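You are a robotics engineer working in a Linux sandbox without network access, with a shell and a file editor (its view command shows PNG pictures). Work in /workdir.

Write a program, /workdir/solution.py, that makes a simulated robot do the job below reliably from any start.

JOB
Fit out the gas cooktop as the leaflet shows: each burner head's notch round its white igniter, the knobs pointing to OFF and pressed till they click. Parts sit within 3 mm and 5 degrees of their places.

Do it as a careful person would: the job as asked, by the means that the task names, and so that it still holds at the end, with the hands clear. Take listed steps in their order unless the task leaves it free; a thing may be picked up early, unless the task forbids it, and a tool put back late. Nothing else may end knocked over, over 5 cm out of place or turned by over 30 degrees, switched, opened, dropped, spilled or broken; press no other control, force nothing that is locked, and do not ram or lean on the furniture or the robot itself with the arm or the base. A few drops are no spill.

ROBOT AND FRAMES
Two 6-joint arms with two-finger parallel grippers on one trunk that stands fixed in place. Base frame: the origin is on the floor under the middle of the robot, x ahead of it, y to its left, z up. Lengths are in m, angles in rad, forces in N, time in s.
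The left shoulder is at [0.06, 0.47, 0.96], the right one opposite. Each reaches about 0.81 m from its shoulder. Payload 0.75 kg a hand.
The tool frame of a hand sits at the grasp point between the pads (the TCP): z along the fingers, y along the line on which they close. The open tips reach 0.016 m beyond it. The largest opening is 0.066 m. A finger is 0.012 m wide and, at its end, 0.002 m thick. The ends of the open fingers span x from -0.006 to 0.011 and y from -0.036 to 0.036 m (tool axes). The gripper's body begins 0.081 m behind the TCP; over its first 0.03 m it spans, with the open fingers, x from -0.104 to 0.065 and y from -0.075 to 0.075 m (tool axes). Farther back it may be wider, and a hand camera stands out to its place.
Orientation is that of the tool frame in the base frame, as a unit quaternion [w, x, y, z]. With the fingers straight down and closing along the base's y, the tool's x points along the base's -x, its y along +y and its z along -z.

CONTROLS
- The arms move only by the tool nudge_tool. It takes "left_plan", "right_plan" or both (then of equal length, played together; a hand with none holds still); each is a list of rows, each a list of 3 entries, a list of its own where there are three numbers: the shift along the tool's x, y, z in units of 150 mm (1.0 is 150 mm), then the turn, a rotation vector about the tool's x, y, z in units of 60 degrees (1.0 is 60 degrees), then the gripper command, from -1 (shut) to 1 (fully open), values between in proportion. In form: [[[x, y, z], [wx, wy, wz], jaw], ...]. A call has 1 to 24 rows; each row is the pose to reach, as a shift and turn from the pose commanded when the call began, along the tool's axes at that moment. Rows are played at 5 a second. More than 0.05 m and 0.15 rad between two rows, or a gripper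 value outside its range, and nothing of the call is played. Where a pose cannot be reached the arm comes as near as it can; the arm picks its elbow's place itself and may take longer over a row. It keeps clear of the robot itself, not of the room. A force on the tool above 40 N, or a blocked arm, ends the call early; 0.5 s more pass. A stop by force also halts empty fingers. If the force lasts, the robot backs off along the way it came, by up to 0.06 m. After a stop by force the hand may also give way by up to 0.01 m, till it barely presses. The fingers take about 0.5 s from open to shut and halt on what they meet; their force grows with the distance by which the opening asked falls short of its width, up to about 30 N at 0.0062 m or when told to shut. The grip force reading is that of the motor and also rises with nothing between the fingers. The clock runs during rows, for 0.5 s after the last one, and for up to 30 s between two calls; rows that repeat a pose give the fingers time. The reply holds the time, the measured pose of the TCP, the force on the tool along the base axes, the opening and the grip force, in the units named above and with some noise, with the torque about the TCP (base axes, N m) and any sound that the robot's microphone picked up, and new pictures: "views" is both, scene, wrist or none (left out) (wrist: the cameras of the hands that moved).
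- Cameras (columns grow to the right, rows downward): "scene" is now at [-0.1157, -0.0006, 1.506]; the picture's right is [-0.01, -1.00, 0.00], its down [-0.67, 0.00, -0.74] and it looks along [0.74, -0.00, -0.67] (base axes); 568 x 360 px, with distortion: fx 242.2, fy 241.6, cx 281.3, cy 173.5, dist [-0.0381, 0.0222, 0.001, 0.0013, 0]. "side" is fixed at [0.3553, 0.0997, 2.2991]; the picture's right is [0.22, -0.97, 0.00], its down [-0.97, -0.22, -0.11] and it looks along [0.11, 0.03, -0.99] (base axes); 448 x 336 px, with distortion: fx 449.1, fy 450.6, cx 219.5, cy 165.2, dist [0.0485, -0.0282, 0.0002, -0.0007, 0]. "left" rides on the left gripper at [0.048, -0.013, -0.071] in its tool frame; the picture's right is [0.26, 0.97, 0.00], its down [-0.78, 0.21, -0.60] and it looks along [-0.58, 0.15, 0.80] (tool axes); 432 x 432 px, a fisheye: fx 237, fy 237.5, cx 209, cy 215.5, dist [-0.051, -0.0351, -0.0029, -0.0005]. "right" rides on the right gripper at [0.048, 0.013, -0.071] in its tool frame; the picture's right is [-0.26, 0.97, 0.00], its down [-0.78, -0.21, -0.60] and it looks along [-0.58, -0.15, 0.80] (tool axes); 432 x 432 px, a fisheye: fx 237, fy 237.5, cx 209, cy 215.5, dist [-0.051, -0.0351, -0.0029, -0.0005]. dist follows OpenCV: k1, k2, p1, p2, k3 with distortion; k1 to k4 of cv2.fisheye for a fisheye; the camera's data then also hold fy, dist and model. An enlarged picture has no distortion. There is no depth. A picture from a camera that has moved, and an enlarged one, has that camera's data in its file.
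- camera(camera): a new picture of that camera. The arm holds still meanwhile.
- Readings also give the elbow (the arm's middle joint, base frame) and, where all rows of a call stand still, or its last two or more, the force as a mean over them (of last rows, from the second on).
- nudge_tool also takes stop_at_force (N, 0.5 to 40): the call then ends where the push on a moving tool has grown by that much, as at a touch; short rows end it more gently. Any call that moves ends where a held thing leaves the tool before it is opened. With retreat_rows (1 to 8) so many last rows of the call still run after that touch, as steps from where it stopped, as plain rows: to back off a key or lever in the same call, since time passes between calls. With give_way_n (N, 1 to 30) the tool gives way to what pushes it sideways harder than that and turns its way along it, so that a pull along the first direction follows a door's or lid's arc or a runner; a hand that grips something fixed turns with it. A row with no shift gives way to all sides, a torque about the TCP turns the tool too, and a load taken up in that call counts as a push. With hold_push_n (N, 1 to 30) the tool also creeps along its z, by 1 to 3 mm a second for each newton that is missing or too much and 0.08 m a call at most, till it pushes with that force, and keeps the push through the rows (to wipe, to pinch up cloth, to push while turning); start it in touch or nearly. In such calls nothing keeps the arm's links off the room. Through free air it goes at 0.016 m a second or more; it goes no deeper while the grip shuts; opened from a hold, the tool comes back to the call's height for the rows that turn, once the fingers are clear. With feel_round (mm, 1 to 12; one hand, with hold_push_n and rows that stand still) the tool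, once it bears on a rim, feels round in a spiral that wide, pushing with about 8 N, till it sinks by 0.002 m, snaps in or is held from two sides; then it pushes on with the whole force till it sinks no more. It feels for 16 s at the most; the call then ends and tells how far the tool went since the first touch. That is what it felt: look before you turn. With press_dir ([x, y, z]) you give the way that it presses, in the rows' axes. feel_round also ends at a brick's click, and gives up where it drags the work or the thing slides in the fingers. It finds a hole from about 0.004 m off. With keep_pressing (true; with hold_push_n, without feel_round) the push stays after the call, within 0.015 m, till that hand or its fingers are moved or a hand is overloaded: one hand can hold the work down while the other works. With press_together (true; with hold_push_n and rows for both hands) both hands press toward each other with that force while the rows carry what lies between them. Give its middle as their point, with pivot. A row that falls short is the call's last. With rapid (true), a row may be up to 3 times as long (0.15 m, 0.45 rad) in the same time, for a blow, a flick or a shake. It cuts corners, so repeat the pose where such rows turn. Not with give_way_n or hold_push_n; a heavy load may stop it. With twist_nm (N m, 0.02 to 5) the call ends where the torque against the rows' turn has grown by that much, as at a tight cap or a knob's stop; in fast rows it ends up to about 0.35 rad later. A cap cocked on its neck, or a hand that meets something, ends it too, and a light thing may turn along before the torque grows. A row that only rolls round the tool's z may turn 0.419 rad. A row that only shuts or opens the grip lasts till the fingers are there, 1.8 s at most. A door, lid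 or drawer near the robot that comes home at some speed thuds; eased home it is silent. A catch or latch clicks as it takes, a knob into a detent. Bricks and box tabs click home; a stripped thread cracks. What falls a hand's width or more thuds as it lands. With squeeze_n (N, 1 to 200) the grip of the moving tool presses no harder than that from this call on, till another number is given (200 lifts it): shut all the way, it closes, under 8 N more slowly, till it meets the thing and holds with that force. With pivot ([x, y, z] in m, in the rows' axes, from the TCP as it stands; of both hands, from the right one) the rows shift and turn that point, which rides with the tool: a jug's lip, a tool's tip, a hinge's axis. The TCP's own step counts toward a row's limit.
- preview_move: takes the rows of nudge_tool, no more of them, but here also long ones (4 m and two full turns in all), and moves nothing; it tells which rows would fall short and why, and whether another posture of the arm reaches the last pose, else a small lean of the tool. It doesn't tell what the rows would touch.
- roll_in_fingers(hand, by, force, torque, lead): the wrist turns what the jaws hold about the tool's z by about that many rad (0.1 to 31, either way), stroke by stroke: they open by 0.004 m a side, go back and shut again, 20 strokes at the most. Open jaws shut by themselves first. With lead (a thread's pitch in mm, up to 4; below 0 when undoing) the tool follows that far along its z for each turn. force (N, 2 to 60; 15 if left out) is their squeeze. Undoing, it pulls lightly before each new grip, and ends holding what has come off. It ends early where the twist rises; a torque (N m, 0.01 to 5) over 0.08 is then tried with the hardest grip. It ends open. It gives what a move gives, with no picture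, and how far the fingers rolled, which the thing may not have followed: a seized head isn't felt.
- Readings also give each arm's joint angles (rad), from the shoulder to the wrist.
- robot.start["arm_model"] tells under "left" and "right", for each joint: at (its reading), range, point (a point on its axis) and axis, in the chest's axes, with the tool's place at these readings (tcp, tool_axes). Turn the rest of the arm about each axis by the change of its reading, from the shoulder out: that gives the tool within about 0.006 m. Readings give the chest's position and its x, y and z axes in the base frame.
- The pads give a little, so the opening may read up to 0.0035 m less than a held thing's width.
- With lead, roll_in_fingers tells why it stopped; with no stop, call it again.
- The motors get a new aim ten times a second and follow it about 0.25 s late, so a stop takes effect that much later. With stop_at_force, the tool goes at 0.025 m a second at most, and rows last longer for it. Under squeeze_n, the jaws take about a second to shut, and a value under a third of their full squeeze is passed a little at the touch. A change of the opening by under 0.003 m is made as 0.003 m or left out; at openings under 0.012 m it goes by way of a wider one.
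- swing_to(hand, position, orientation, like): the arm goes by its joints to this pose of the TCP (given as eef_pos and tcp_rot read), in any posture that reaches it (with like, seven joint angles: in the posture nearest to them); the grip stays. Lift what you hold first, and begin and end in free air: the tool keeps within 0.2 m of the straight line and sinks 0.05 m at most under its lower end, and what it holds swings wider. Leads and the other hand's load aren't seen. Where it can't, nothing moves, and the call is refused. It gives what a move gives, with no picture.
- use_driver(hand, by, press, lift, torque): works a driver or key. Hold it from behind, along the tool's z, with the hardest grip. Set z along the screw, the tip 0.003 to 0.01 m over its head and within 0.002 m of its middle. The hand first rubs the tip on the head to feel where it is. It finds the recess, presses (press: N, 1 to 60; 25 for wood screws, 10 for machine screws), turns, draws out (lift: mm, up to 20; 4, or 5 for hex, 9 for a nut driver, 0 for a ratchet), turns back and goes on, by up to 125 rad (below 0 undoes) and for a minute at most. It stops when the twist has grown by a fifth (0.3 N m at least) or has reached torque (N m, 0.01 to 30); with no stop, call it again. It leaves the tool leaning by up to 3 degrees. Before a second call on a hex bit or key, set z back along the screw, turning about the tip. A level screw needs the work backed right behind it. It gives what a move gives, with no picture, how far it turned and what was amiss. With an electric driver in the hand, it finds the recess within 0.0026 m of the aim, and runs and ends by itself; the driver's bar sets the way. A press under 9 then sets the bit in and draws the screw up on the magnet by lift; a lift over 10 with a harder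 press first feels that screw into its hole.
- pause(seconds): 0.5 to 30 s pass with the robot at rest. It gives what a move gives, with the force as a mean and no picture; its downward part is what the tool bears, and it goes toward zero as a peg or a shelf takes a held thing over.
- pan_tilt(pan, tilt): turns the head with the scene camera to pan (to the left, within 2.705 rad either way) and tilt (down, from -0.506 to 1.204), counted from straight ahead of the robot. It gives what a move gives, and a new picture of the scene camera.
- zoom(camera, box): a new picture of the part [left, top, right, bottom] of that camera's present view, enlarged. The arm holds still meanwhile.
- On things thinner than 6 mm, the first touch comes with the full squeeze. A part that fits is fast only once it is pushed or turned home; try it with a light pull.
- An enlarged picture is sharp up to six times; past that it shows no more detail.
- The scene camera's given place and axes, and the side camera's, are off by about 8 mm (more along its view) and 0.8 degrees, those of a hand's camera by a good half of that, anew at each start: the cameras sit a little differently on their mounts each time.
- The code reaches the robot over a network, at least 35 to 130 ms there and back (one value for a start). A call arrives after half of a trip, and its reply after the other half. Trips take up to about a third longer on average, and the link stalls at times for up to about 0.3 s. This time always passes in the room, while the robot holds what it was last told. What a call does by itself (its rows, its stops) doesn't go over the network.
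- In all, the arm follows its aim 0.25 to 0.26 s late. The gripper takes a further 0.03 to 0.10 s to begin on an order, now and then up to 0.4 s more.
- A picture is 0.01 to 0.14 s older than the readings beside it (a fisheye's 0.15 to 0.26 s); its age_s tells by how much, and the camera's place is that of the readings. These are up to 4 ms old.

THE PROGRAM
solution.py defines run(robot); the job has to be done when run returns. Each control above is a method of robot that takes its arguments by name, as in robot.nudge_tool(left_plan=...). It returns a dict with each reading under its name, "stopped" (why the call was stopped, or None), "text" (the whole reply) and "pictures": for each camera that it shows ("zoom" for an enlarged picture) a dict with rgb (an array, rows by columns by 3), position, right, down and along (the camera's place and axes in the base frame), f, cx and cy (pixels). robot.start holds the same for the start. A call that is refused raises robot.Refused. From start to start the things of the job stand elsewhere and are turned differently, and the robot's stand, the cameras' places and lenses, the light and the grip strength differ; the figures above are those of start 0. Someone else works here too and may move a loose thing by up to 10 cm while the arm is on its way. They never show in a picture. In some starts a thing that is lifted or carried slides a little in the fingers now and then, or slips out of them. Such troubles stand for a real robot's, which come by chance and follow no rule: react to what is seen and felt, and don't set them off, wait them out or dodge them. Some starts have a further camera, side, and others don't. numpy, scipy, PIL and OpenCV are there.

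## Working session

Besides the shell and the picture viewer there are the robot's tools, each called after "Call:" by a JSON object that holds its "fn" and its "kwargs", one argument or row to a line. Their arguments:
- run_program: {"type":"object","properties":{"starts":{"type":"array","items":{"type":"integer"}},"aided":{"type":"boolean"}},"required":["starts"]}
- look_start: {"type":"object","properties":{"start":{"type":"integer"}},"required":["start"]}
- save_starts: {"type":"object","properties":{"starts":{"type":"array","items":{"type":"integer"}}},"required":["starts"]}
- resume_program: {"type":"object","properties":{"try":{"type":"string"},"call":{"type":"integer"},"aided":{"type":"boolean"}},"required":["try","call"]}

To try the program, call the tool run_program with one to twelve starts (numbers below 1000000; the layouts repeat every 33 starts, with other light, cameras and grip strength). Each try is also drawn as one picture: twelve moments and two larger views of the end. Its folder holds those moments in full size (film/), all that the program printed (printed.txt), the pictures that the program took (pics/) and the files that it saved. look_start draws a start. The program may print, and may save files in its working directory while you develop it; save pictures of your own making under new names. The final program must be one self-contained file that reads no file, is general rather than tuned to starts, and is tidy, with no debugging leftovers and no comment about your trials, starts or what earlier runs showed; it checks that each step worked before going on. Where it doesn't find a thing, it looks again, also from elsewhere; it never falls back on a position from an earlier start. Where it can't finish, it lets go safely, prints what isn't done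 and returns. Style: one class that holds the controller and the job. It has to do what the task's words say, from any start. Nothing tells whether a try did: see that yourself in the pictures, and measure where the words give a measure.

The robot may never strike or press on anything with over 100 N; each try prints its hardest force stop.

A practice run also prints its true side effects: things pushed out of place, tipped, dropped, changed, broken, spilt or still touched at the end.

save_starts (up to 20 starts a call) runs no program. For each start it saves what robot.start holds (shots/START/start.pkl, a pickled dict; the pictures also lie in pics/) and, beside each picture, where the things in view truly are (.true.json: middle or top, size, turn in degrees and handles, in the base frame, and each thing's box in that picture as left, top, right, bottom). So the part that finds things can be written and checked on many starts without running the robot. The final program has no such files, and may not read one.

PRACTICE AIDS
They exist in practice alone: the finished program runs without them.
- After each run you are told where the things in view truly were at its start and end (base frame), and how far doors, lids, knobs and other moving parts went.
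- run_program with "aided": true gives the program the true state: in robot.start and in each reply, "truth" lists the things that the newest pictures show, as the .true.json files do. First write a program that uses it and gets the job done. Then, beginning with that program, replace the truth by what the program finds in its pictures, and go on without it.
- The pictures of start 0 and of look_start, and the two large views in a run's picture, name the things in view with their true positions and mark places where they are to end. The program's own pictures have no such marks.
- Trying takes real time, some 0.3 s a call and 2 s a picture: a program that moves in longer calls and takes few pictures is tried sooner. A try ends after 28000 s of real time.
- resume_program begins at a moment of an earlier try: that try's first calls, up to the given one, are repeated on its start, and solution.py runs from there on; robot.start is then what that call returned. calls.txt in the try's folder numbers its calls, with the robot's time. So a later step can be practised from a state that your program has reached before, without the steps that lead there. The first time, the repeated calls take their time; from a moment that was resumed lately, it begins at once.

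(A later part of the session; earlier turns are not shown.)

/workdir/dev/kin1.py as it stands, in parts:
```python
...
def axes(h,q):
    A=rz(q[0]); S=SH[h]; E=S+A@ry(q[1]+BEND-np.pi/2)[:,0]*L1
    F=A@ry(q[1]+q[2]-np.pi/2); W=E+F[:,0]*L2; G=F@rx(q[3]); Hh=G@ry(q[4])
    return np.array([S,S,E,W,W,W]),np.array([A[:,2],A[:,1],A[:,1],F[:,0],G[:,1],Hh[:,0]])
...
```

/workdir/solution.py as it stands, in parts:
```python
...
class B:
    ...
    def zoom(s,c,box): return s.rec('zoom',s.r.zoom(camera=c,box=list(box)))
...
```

View /workdir/pics/m1.png

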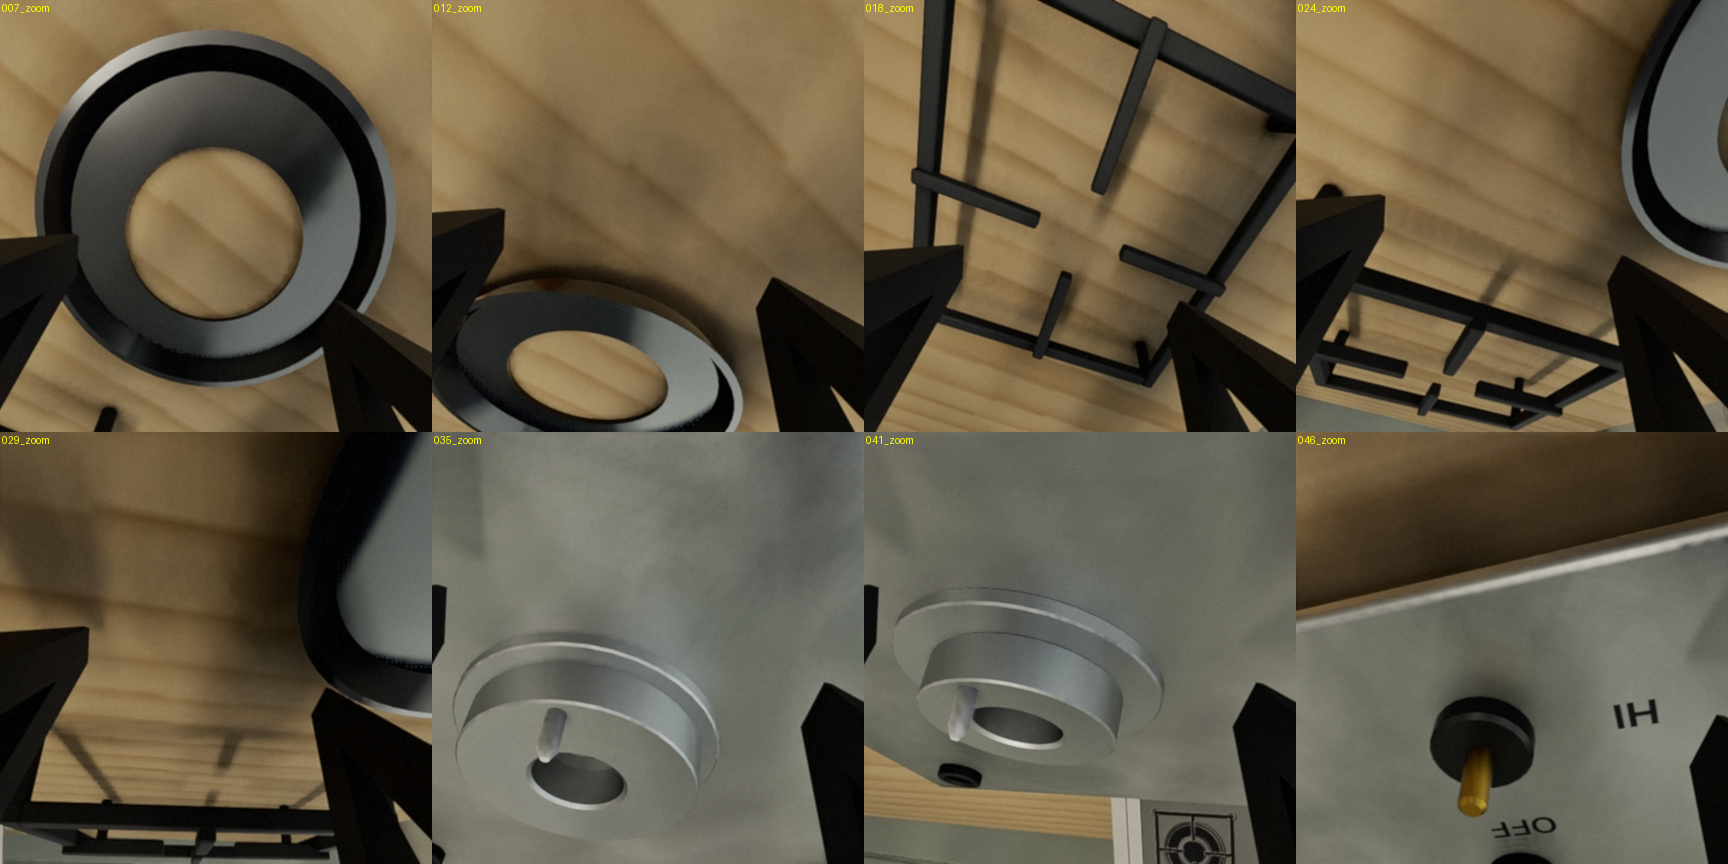

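View /workdir/pics/m.png

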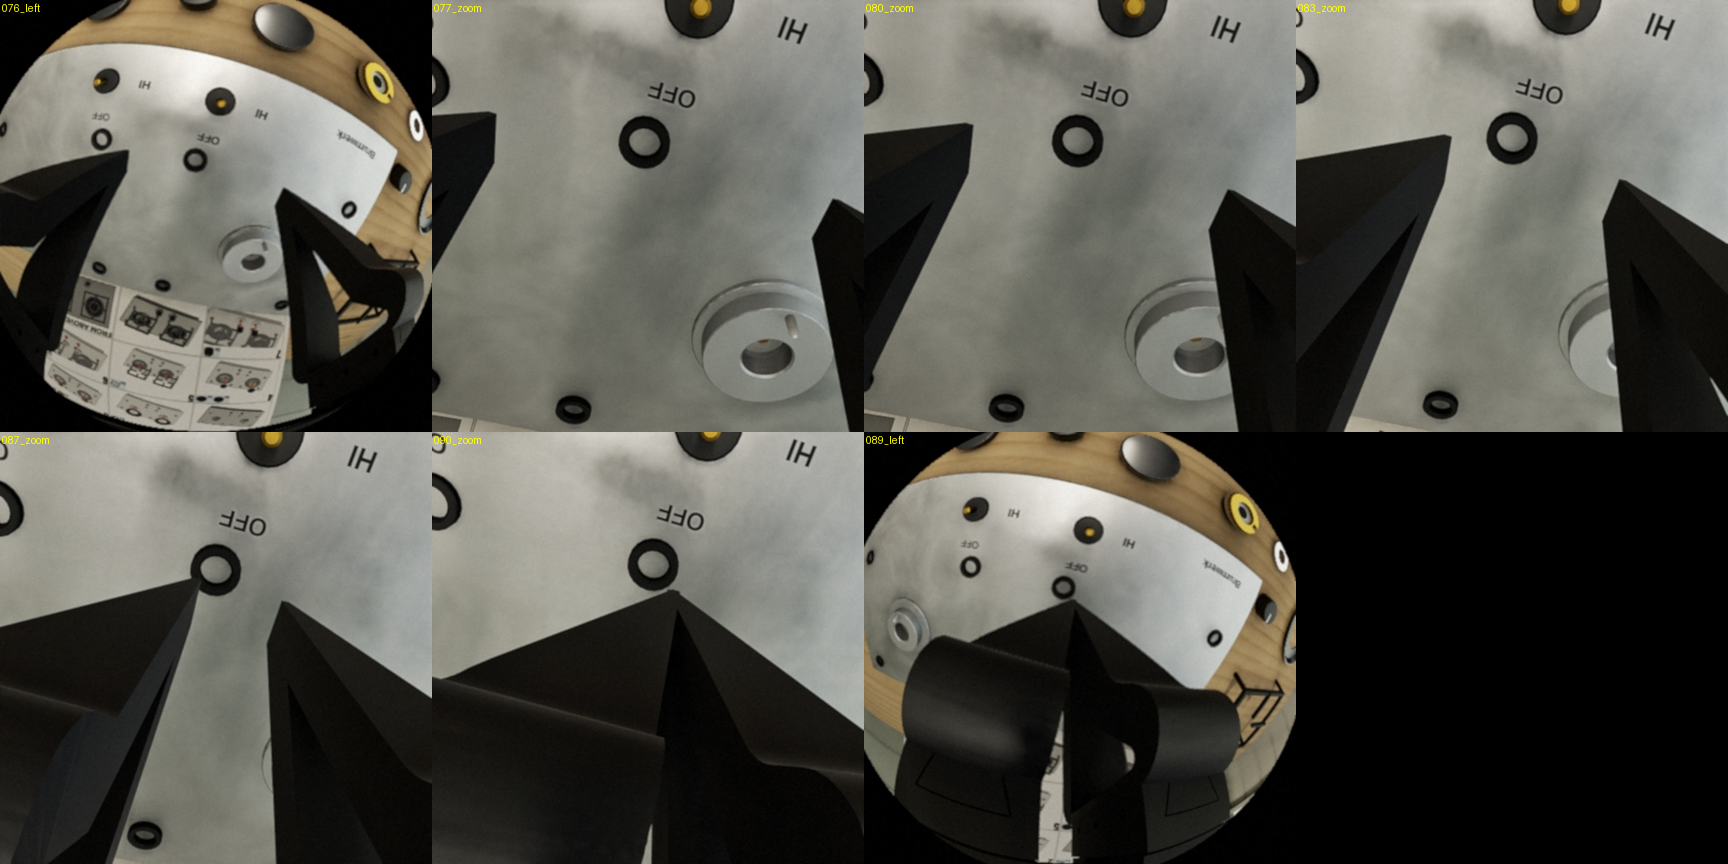

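```bash
cd /workdir
mkdir -p src; cat > src/a_geom.py <<'E'
"""Fits out a two-burner gas cooktop: drip rings, heads, caps, grates, bezels, knobs."""
from types import SimpleNamespace as Record

import cv2
import numpy as np
from scipy.optimize import least_squares
from scipy.spatial.transform import Rotation

MM = 1e-3
DEG = np.pi / 180
HANDS = ('left', 'right')


# ---------------------------------------------------------------- poses (4 x 4, also in stacks)

def shift(x=0.0, y=0.0, z=0.0):
    x, y, z = np.broadcast_arrays(x, y, z)
    T = np.tile(np.eye(4), x.shape + (1, 1))
    T[..., 0, 3], T[..., 1, 3], T[..., 2, 3] = x, y, z
    return T


def turn(axis, angle):
    i, j = {'x': (1, 2), 'y': (2, 0), 'z': (0, 1)}[axis]
    T = np.tile(np.eye(4), np.shape(angle) + (1, 1))
    T[..., i, i] = T[..., j, j] = np.cos(angle)
    T[..., j, i] = np.sin(angle)
    T[..., i, j] = -np.sin(angle)
    return T


def flat(x, y, z, yaw):
    return shift(x, y, z) @ turn('z', yaw)


def twist(v):
    """Pose from a shift and a rotation vector."""
    T = shift(*v[:3])
    T[:3, :3] = Rotation.from_rotvec(v[3:]).as_matrix()
    return T


def untwist(T):
    return np.r_[T[:3, 3], Rotation.from_matrix(T[:3, :3]).as_rotvec()]


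def gap(A, B):
    """Shift and rotation vector, in the base axes, that lead from pose B to pose A."""
    return np.r_[A[:3, 3] - B[:3, 3], Rotation.from_matrix(A[:3, :3] @ B[:3, :3].T).as_rotvec()]


def nudged(T, v):
    """T moved by a shift and turned in place by a rotation vector, both in the base axes."""
    out = twist(np.r_[0, 0, 0, v[3:]]) @ T
    out[:3, 3] = T[:3, 3] + v[:3]
    return out


def apply(T, points):
    return points @ np.swapaxes(T[..., :3, :3], -1, -2) + T[..., None, :3, 3]


def yaw_of(T):
    return np.arctan2(T[..., 1, 0] - T[..., 0, 1], T[..., 0, 0] + T[..., 1, 1])


def tilt_of(T):
    return np.arccos(np.clip(T[2, 2], -1, 1))


def wrap(angle, period=2 * np.pi):
    return (angle + period / 2) % period - period / 2


inv = np.linalg.inv
norm = np.linalg.norm
DOWN = np.diag([-1.0, 1.0, -1.0, 1.0])


def aim(azimuth, lean, roll=0.0):
    """Tool orientation: fingers down, their tips swung by lean toward the azimuth."""
    return turn('z', azimuth) @ turn('y', -np.asarray(lean)) @ DOWN @ turn('z', roll)


# ---------------------------------------------------------------- the arm

SHOULDER = {'left': np.array([0.06, 0.47, 0.96]), 'right': np.array([0.06, -0.47, 0.96])}
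UPPER_ARM, FOREARM, HAND, CRANK = 0.3058, 0.3000, 0.1997, 0.1961
FLANGE = turn('y', -np.pi / 2) @ DOWN
JOINT_LOW = np.array([-1.7, -1.5, 0.33, -2.2, 0.28, -2.95])
JOINT_HIGH = np.array([1.7, 1.18, 2.85, 2.2, 2.1, 2.95])
MAX_OPENING = 0.066


def forward(hand, q):
    q = np.moveaxis(q, -1, 0)
    elbow = shift(*SHOULDER[hand]) @ turn('z', q[0]) @ turn('y', q[1] + CRANK - np.pi / 2) @ shift(UPPER_ARM)
    wrist = elbow @ turn('y', q[2] - CRANK) @ shift(FOREARM)
    return wrist @ turn('x', q[3]) @ turn('y', q[4]) @ turn('x', q[5]) @ FLANGE @ shift(z=HAND)


def inverse(hand, T):
    """Joint angles, elbow up; out of reach, the elbow's angle comes out below its limit."""
    w = T[..., :3, 3] - HAND * T[..., :3, 2] - SHOULDER[hand]
    azimuth, out = np.arctan2(w[..., 1], w[..., 0]), np.hypot(w[..., 0], w[..., 1])
    cos = (out ** 2 + w[..., 2] ** 2 - UPPER_ARM ** 2 - FOREARM ** 2) / (2 * UPPER_ARM * FOREARM)
    bend = np.arccos(np.clip(cos, -1, 1))
    rise = np.arctan2(w[..., 2], out) + np.arctan2(FOREARM * np.sin(bend), UPPER_ARM + FOREARM * np.cos(bend))
    M = turn('y', rise - bend) @ turn('z', -azimuth) @ T @ FLANGE.T
    return np.stack([azimuth, np.pi / 2 - CRANK - rise, bend + CRANK, np.arctan2(M[..., 1, 0], -M[..., 2, 0]),
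                     np.arccos(np.clip(M[..., 0, 0], -1, 1)), np.arctan2(M[..., 0, 1], M[..., 0, 2])], -1)


def joint_room(q):
    """Angle by which the tightest joint stays inside its limits."""
    return np.minimum(q - JOINT_LOW, JOINT_HIGH - q).min(-1)


def azimuth_of(hand, point):
    return np.arctan2(point[..., 1] - SHOULDER[hand][1], point[..., 0] - SHOULDER[hand][0])


def distance_of(hand, point):
    return norm(point[..., :2] - SHOULDER[hand][:2], axis=-1)
E
cat > dev/t_collect.py <<'E'
import pickle, time
class C:
    def __init__(s,robot):
        s.r=robot; s.last=robot.start; s.cmd={}; s.log=[]; s.truth={}
        s.note(robot.start)
    def note(s,r):
        for t in r.get('truth') or []:
            if isinstance(t,dict) and 'name' in t: s.truth[(t['name'],tuple(np.round(t['centre'],2)))]=t
    def q(s,h):
        a=s.last[h+'_joint angles']; k=-1 if h=='left' else 1
        return np.array([k*a[0],a[1],a[3],k*a[4],a[5],k*a[6]])
    def read(s,h):
        T=shift(*s.last[h+'_eef_pos']); T[:3,:3]=Rotation.from_quat(np.roll(s.last[h+'_tcp_rot'],-1)).as_matrix(); return T
    def swing(s,h,T):
        q=inverse(h,T); k=-1 if h=='left' else 1; t0=s.last['clock']; w=time.time()
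        s.last=s.r.swing_to(hand=h,position=T[:3,3].tolist(),orientation=np.roll(Rotation.from_matrix(T[:3,:3]).as_quat(),1).tolist(),like=[k*q[0],q[1],0,q[2],k*q[3],q[4],k*q[5]])
        s.cmd[h]=T; e=gap(s.read(h),T); print('swing',h,(e[:3]*1e3).round(1),np.degrees(e[3:]).round(2),round(s.last['clock']-t0,1),round(time.time()-w,1),s.last['stopped'],s.last['text'][:100].replace('\n','|'))
    def go(s,h,T):
        q0,q1=inverse(h,s.cmd[h]),inverse(h,T); assert joint_room(q1)>-0.03,(h,q1)
        for n in range(1,99):
            P=forward(h,q0+(q1-q0)*np.linspace(0,1,n+1)[:,None]); d=np.array([gap(a,b) for a,b in zip(P[1:],P)])
            if norm(d[:,:3],axis=1).max()<.045 and norm(d[:,3:],axis=1).max()<.14: break
        t0=s.last['clock']; w=time.time()
        for i in range(1,n+1,24):
            rows=[untwist(inv(s.cmd[h])@p) for p in P[i:i+24]]
            s.last=s.r.nudge_tool(**{h+'_plan':[[(v[:3]/.15).tolist(),(v[3:]/(np.pi/3)).tolist(),1.0] for v in rows]}); s.cmd[h]=P[i:i+24][-1]
        e=gap(s.read(h),T); print('go',h,n,(e[:3]*1e3).round(1),np.degrees(e[3:]).round(2),round(s.last['clock']-t0,1),round(time.time()-w,1),s.last['stopped'],'reach' in s.last['text'],'fk',(gap(forward(h,s.q(h)),s.read(h))[:3]*1e3).round(1))
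    def pic(s,tag,h,box=None):
        r=s.r.zoom(camera=h,box=box) if box else s.r.camera(camera=h); s.note(r)
        p=list(r['pictures'].values())[0]
        s.log.append(dict(tag=tag,h=h,pic=p,q=None if h=='scene' else s.q(h),read=None if h=='scene' else s.read(h),opening=s.last.get(h+'_opening')))
def run(robot):
    c=C(robot)
    park={h:shift(*SHOULDER[h])@turn('z',k*.6)@shift(.28,0,.09)@DOWN for h,k in zip(HANDS,(1,-1))}
    for h in HANDS: c.swing(h,park[h])
    r=robot.pan_tilt(pan=0.23,tilt=0.80); c.note(r); c.log.append(dict(tag='scene',h='scene',pic=r['pictures']['scene']))
    for x in (110,220,330): c.pic('survey','scene',[x,115,x+140,255])
    things=list(c.truth.values()); hob=[t for t in things if t['name']=='gas cooktop'][0]; H=np.array(hob['centre'])
    for h in HANDS:
        az,d=azimuth_of(h,H),distance_of(h,H)
        for da,back,z,lean,yaw,roll in [(0,.16,.95,.1,0,0),(-.22,.08,.90,.25,.45,0),(.22,.10,.90,.25,-.45,0),(0,.22,.87,.55,0,.3),(-.1,-.02,.93,-.1,0,-1.2),(.1,0,.93,0,0,1.4)]:
            while True:
                T=shift(*SHOULDER[h][:2],z)@turn('z',az+da)@shift(d-back)@aim(yaw,lean,roll)
                if joint_room(inverse(h,T))>.1: break
                back+=.01
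            c.go(h,T); time.sleep(.3); c.pic('cal',h)
            if da==0 and roll==0: c.pic('fingers',h,[100,70,320,290] if h=='left' else [100,70,320,290])
        mine=[t for t in things if t is not hob and (t['centre'][1]>0)==(h=='left')]
        for t in sorted(mine,key=lambda t:azimuth_of(h,np.array(t['centre']))):
            P=np.array(t['centre']); big=t['size'][0]>.1
            for tag,back,up in (('look',.04,.12+.04*big),('near',0,.055+.04*big)):
                for lean in np.arange(0,.8,.05):
                    T=shift(P[0],P[1],.74+up)@turn('z',azimuth_of(h,P))@shift(-back-.05*big)@aim(0,lean)
                    if joint_room(inverse(h,T))>.03: break
                if tag=='look':
                    U=c.cmd[h].copy(); U[2,3]=max(U[2,3],.89)
                    if U[2,3]>c.cmd[h][2,3] and joint_room(inverse(h,U))>-.03: c.go(h,U)
                c.go(h,T); time.sleep(.3); c.pic((tag,t['name'],tuple(P)),h)
        U=c.cmd[h].copy(); U[2,3]=.9
        if joint_room(inverse(h,U))>-.03: c.go(h,U)
        c.go(h,park[h])
    pickle.dump((things,c.log),open('log.pkl','wb'))
E
cat src/a_geom.py dev/t_collect.py > solution.py
python3 - <<'E'
exec(open('/workdir/src/a_geom.py').read())
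q=np.array([[.3,.5,1.1,.4,1.2,-.7],[-.3,.1,1.6,-.9,.6,2.]])
print(inverse('left',forward('left',q)))
print(forward('left',np.array([-.623,.213,1.468,0,1.482,-.618])).round(4))
import json,glob
print(json.load(open('/workdir/shots/0/pics/'+[f for f in __import__('os').listdir('/workdir/shots/0/pics') if 'scene.true' in f][0]))['things'][:2])
E
grep -n "truth" runs/*/printed.txt | head -3
```

```text
[[ 0.3  0.5  1.1  0.4  1.2 -0.7]
 [-0.3  0.1  1.6 -0.9  0.6  2. ]]
[[-0.9998  0.0051 -0.0174  0.3975]
 [ 0.0049  0.9999  0.0125  0.2275]
 [ 0.0174  0.0124 -0.9998  1.0079]
 [ 0.      0.      0.      1.    ]]
[{'name': 'gas cooktop', 'centre': [0.57, 0.16, 0.777], 'size': [0.46, 0.27, 0.074], 'yaw': -90.0, 'tilt': 0, 'foot_top_z': [0.74, 0.813], 'box': [174, 171, 301, 224]}, {'name': 'drip ring', 'centre': [0.449, 0.623, 0.747], 'size': [0.128, 0.128, 0.014], 'yaw': -31.0, 'tilt': 0, 'foot_top_z': [0.74, 0.754], 'box': [97, 210, 135, 239]}]
runs/002_start0/printed.txt:42:truth : [{'name': 'gas cooktop', 'centre': [0.57, 0.16, 0.777], 'size': [0.46, 0.27, 0.074], 'yaw': -90.0, 'tilt': 0, 'foot_top_z': [0.74, 0.813]}, {'name': 'drip ring', 'centre': [0.449, 0.623, 0.747], 'size': [0.128, 0.128, 0.014], 'yaw': -31.0, 'tilt': 0, 'foot_top_z': [0.74, 0.754]}, {'name': 'large burner head', 'centre': [0.376, -0.051, 0.752], 'size': [0.059, 0.059, 0.024], 'yaw': 12.0, 'tilt': 0, 'foot_top_z': [0.74, 0.764]}, {'name': 'large burner cap', 'centre': [0.372, 0.239, 0.747], 'size': [0.06, 0.06, 0.014], 'yaw': -180.0, 'tilt': 0, 'foot_top_z': [0.74, 0.754]}, {'name': 'burner grate', 'centre': [0.647, 0.569, 0.765], 'size': [0.165, 0.165, 0.051], 'yaw': -84.0, 'tilt': 0, 'foot_top_z': [0.74, 0.791]}, {'name': 'knob bezel', 'centre': [0.368, 0.464, 0.744], 'size': [0.046, 0.046, 0.008], 'yaw':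 -73.0, 'tilt': 0, 'foot_top_z': [0.74, 0.748]}, {'name': 'drip ring', 'centre': [0.436, -0.292, 0.747], 'size': [0.128, 0.128, 0.014], 'yaw': 1.0, 'tilt': 0, 'foot_top_z': [0.74, 0.754]}, {'name': 'small burner head', 'centre': [0.372, 0.353, 0.752], 'size': [0.049, 0.049, 0.024], 'yaw': 156.0, 'tilt': 0, 'foot_top_z': [0.74, 0.764]}, {'name': 'small burner cap', 'centre': [0.372, 0.059, 0.747], 'size': [0.05, 0.05, 0.014], 'yaw': -93.0, 'tilt': 0, 'foot_top_z': [0.74, 0.754]}, {'name': 'burner grate', 'centre': [0.66, -0.257, 0.765], 'size': [0.165, 0.165, 0.051], 'yaw': 43.0, 'tilt': 0, 'foot_top_z': [0.74, 0.791]}, {'name': 'knob bezel', 'centre': [0.462, -0.168, 0.744], 'size': [0.046, 0.046, 0.008], 'yaw': -98.0, 'tilt': 0, 'foot_top_z': [0.74, 0.748]}, {'name': 'control knob', 'centre': [0.46, 0.458, 0.752], 'size': [0.036, 0.036, 0.025], 'yaw': -98.0, 'tilt': 0, 'foot_top_z': [0.74, 0.765]}, {'name': 'control knob', 'centre': [0.366, 0.156, 0.752], 'size': [0.036, 0.036, 0.025], 'yaw': 108.0, 'tilt': 0, 'foot_top_z': [0.74, 0.765]}]
runs/004_start0/printed.txt:2:{'stopped': None, 'text': 'every row is in reach', 'every row is in reach': '', 'truth': [{'name': 'gas cooktop', 'centre': [0.57, 0.16, 0.777], 'size': [0.46, 0.27, 0.074], 'yaw': -90.0, 'tilt': 0, 'foot_top_z': [0.74, 0.813]}, {'name': 'drip ring', 'centre': [0.449, 0.623, 0.747], 'size': [0.128, 0.128, 0.014], 'yaw': -31.0, 'tilt': 0, 'foot_top_z': [0.74, 0.754]}, {'name': 'large burner head', 'centre': [0.376, -0.051, 0.752], 'size': [0.059, 0.059, 0.024], 'yaw': 12.0, 'tilt': 0, 'foot_top_z': [0.74, 0.764]}, {'name': 'large burner cap', 'centre': [0.372, 0.239, 0.747], 'size': [0.06, 0.06, 0.014], 'yaw': -180.0, 'tilt': 0, 'foot_top_z': [0.74, 0.754]}, {'name': 'burner grate', 'centre': [0.647, 0.569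, 0.765], 'size': [0.165, 0.165, 0.051], 'yaw': -84.0, 'tilt': 0, 'foot_top_z': [0.74, 0.791]}, {'name': 'knob bezel', 'centre': [0.368, 0.464, 0.744], 'size': [0.046, 0.046, 0.008], 'yaw': -73.0, 'tilt': 0, 'foot_top_z': [0.74, 0.748]}, {'name': 'drip ring', 'centre': [0.436, -0.292, 0.747], 'size': [0.128, 0.128, 0.014], 'yaw': 1.0, 'tilt': 0, 'foot_top_z': [0.74, 0.754]}, {'name': 'small burner head', 'centre': [0.372, 0.353, 0.752], 'size': [0.049, 0.049, 0.024], 'yaw': 156.0, 'tilt': 0, 'foot_top_z': [0.74, 0.764]}, {'name': 'small burner cap', 'centre': [0.372, 0.059, 0.747], 'size': [0.05, 0.05, 0.014], 'yaw': -93.0, 'tilt': 0, 'foot_top_z': [0.74, 0.754]}, {'name': 'burner grate', 'centre': [0.66, -0.257, 0.765], 'size': [0.165, 0.165, 0.051], 'yaw': 43.0, 'tilt': 0, 'foot_top_z': [0.74, 0.791]}, {'name': 'knob bezel', 'centre': [0.462, -0.168, 0.744], 'size': [0.046, 0.046, 0.008], 'yaw': -98.0, 'tilt': 0, 'foot_top_z': [0.74, 0.748]}, {'name': 'control knob', 'centre': [0.46, 0.458, 0.752], 'size': [0.036, 0.036, 0.025], 'yaw': -98.0, 'tilt': 0, 'foot_top_z': [0.74, 0.765]}, {'name': 'control knob', 'centre': [0.366, 0.156, 0.752], 'size': [0.036, 0.036, 0.025], 'yaw': 108.0, 'tilt': 0, 'foot_top_z': [0.74, 0.765]}], 'pictures': {}}
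```

Call:
{"fn": "run_program", "kwargs": {
  "starts": [0,3,5,6,12,16],
  "aided": true
}}

```text
start 0: the simulator could not run this start; take another

start 3: the simulator could not run this start; take another

start 5: the simulator could not run this start; take another

start 6: the simulator could not run this start; take another

start 12: the simulator could not run this start; take another

start 16: the simulator could not run this start; take another
```

```bash
cd /workdir; ls runs
```

```text
002_start0
003_start0
004_start0
005_start0
006_start0
007_start0
008_start0
009_start0
010_start0
010_start12
010_start16
010_start3
010_start5
010_start6
```

```bash
cd /workdir; ls -la runs/010_start0 runs/010_start16; tail -5 runs/010_start0/printed.txt runs/010_start0/calls.txt; ps aux --sort=-%cpu | head -5
python3 - <<'E'
exec(open('/workdir/src/a_geom.py').read())
for H in ([.57,.16],[.545,.265],[.632,.104]):
  H=np.array(H+[.77])
  for h in HANDS:
    az,d=azimuth_of(h,H),distance_of(h,H)
    for da,back,z,lean,yaw,roll in [(0,.16,.95,.1,0,0),(-.22,.08,.90,.25,.45,0),(.22,.10,.90,.25,-.45,0),(0,.22,.87,.55,0,.3),(-.1,-.02,.93,-.1,0,-1.2),(.1,0,.93,0,0,1.4)]:
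        b=back+np.arange(200)*.01
        r=joint_room(inverse(h,shift(*SHOULDER[h][:2],z)@turn('z',az+da)@shift(d-b)@aim(yaw,lean,roll)))
        print(h,da,(r>.1).any() and round(b[np.argmax(r>.1)],2),end=' | ')
    print()
E
```

```text
runs/010_start0:
total 32
drwxr-xr-x  4 agent agent 4096 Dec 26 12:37 .
drwxr-xr-x 16 agent agent 4096 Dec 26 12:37 ..
drwxr-xr-x  2 agent agent 4096 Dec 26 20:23 .link
drwxr-xr-x  2 agent agent 4096 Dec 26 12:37 pics
-rw-r--r--  1 agent agent  587 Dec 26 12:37 printed.txt
-rw-r--r--  1 agent agent 8410 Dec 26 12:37 solution.py

runs/010_start16:
total 32
drwxr-xr-x  4 agent agent 4096 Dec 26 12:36 .
drwxr-xr-x 16 agent agent 4096 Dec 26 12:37 ..
drwxr-xr-x  2 agent agent 4096 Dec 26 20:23 .link
drwxr-xr-x  2 agent agent 4096 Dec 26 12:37 pics
-rw-r--r--  1 agent agent  584 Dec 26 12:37 printed.txt
-rw-r--r--  1 agent agent 8410 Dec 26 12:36 solution.py
USER       PID %CPU %MEM    VSZ   RSS TTY      STAT START   TIME COMMAND
root         1  0.2  0.3  64840 12804 ?        S<Ll 11:48   1:26 /process_api --firecracker-init --addr 0.0.0.0:2024 --max-ws-buffer-size 32768 --block-local-connections --log-vsock-port 5002 --control-vsock-port 5001 --listen-vsock-port 2024 --tcp-readiness-only --auth-required
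root      1980  0.0  0.0      0     0 ?        I    20:23   0:00 [kdamond.0]
root      1856  0.0  0.0      0     0 ?        I    20:23   0:00 [kworker/0:0-mm_percpu_wq]
left 0 0.16 | left -0.22 0.08 | left 0.22 0.1 | left 0 False | left -0.1 0.04 | left 0.1 0.02 | 
right 0 0.22 | right -0.22 0.18 | right 0.22 0.18 | right 0 0.22 | right -0.1 0.26 | right 0.1 0.24 | 
left 0 0.16 | left -0.22 0.08 | left 0.22 0.1 | left 0 False | left -0.1 -0.02 | left 0.1 0.0 | 
right 0 0.29 | right -0.22 0.25 | right 0.22 0.25 | right 0 0.22 | right -0.1 0.33 | right 0.1 0.31 | 
left 0 0.16 | left -0.22 0.08 | left 0.22 0.1 | left 0 False | left -0.1 0.13 | left 0.1 0.11 | 
right 0 0.22 | right -0.22 0.18 | right 0.22 0.18 | right 0 0.22 | right -0.1 0.26 | right 0.1 0.24 | tail: option used in invalid context -- 5
```

```bash
cd /workdir
cat > dev/guard.py <<'E'
import faulthandler, sys
faulthandler.dump_traceback_later(WATCH, exit=True, file=sys.__stderr__)
E
python3 - <<'E'
s=open('/workdir/dev/t_collect.py').read()
a=s.index("            while True:"); b=s.index("            c.go(h,T); time.sleep(.3); c.pic('cal',h)")
s=s[:a]+"""            bb,ll=[x.ravel() for x in np.meshgrid(np.arange(-.2,.45,.01),np.arange(-.2,.7,.05))]
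            Ts=shift(*SHOULDER[h][:2],z)@turn('z',az+da)@shift(d-bb)@aim(yaw,ll,roll)
            T=Ts[np.argmin(abs(bb-back)+.3*abs(ll-lean)+9*(joint_room(inverse(h,Ts))<.1))]
"""+s[b:]
open('/workdir/dev/t_collect.py','w').write(s)
E
(cat src/a_geom.py; echo WATCH=900; cat dev/guard.py dev/t_collect.py) > solution.py
cat > dev/mock0.py <<'E'
import pickle,json,glob,sys,numpy as np
sys.path.insert(0,'/workdir'); import solution as S, time
time.sleep=lambda x:0
class M:
    def __init__(s,n):
        s.start=pickle.load(open(f'/workdir/shots/{n}/start.pkl','rb')); s.start['truth']=[t for f in glob.glob(f'/workdir/shots/{n}/pics/*scene.true.json') for t in json.load(open(f))['things']]; s.n=0
    def __getattr__(s,k):
        def f(**kw): s.n+=1; return dict(s.start,stopped=None,text='')
        return f
import io,contextlib,os
os.chdir('/tmp')
for n in (0,3,5,6,12,16):
    m=M(n)
    with contextlib.redirect_stdout(io.StringIO()): S.run(m)
    print(n,m.n)
E
timeout 100 python3 dev/mock0.py
```

```text
0 94
3 93
5 94
6 93
12 93
16 92
```

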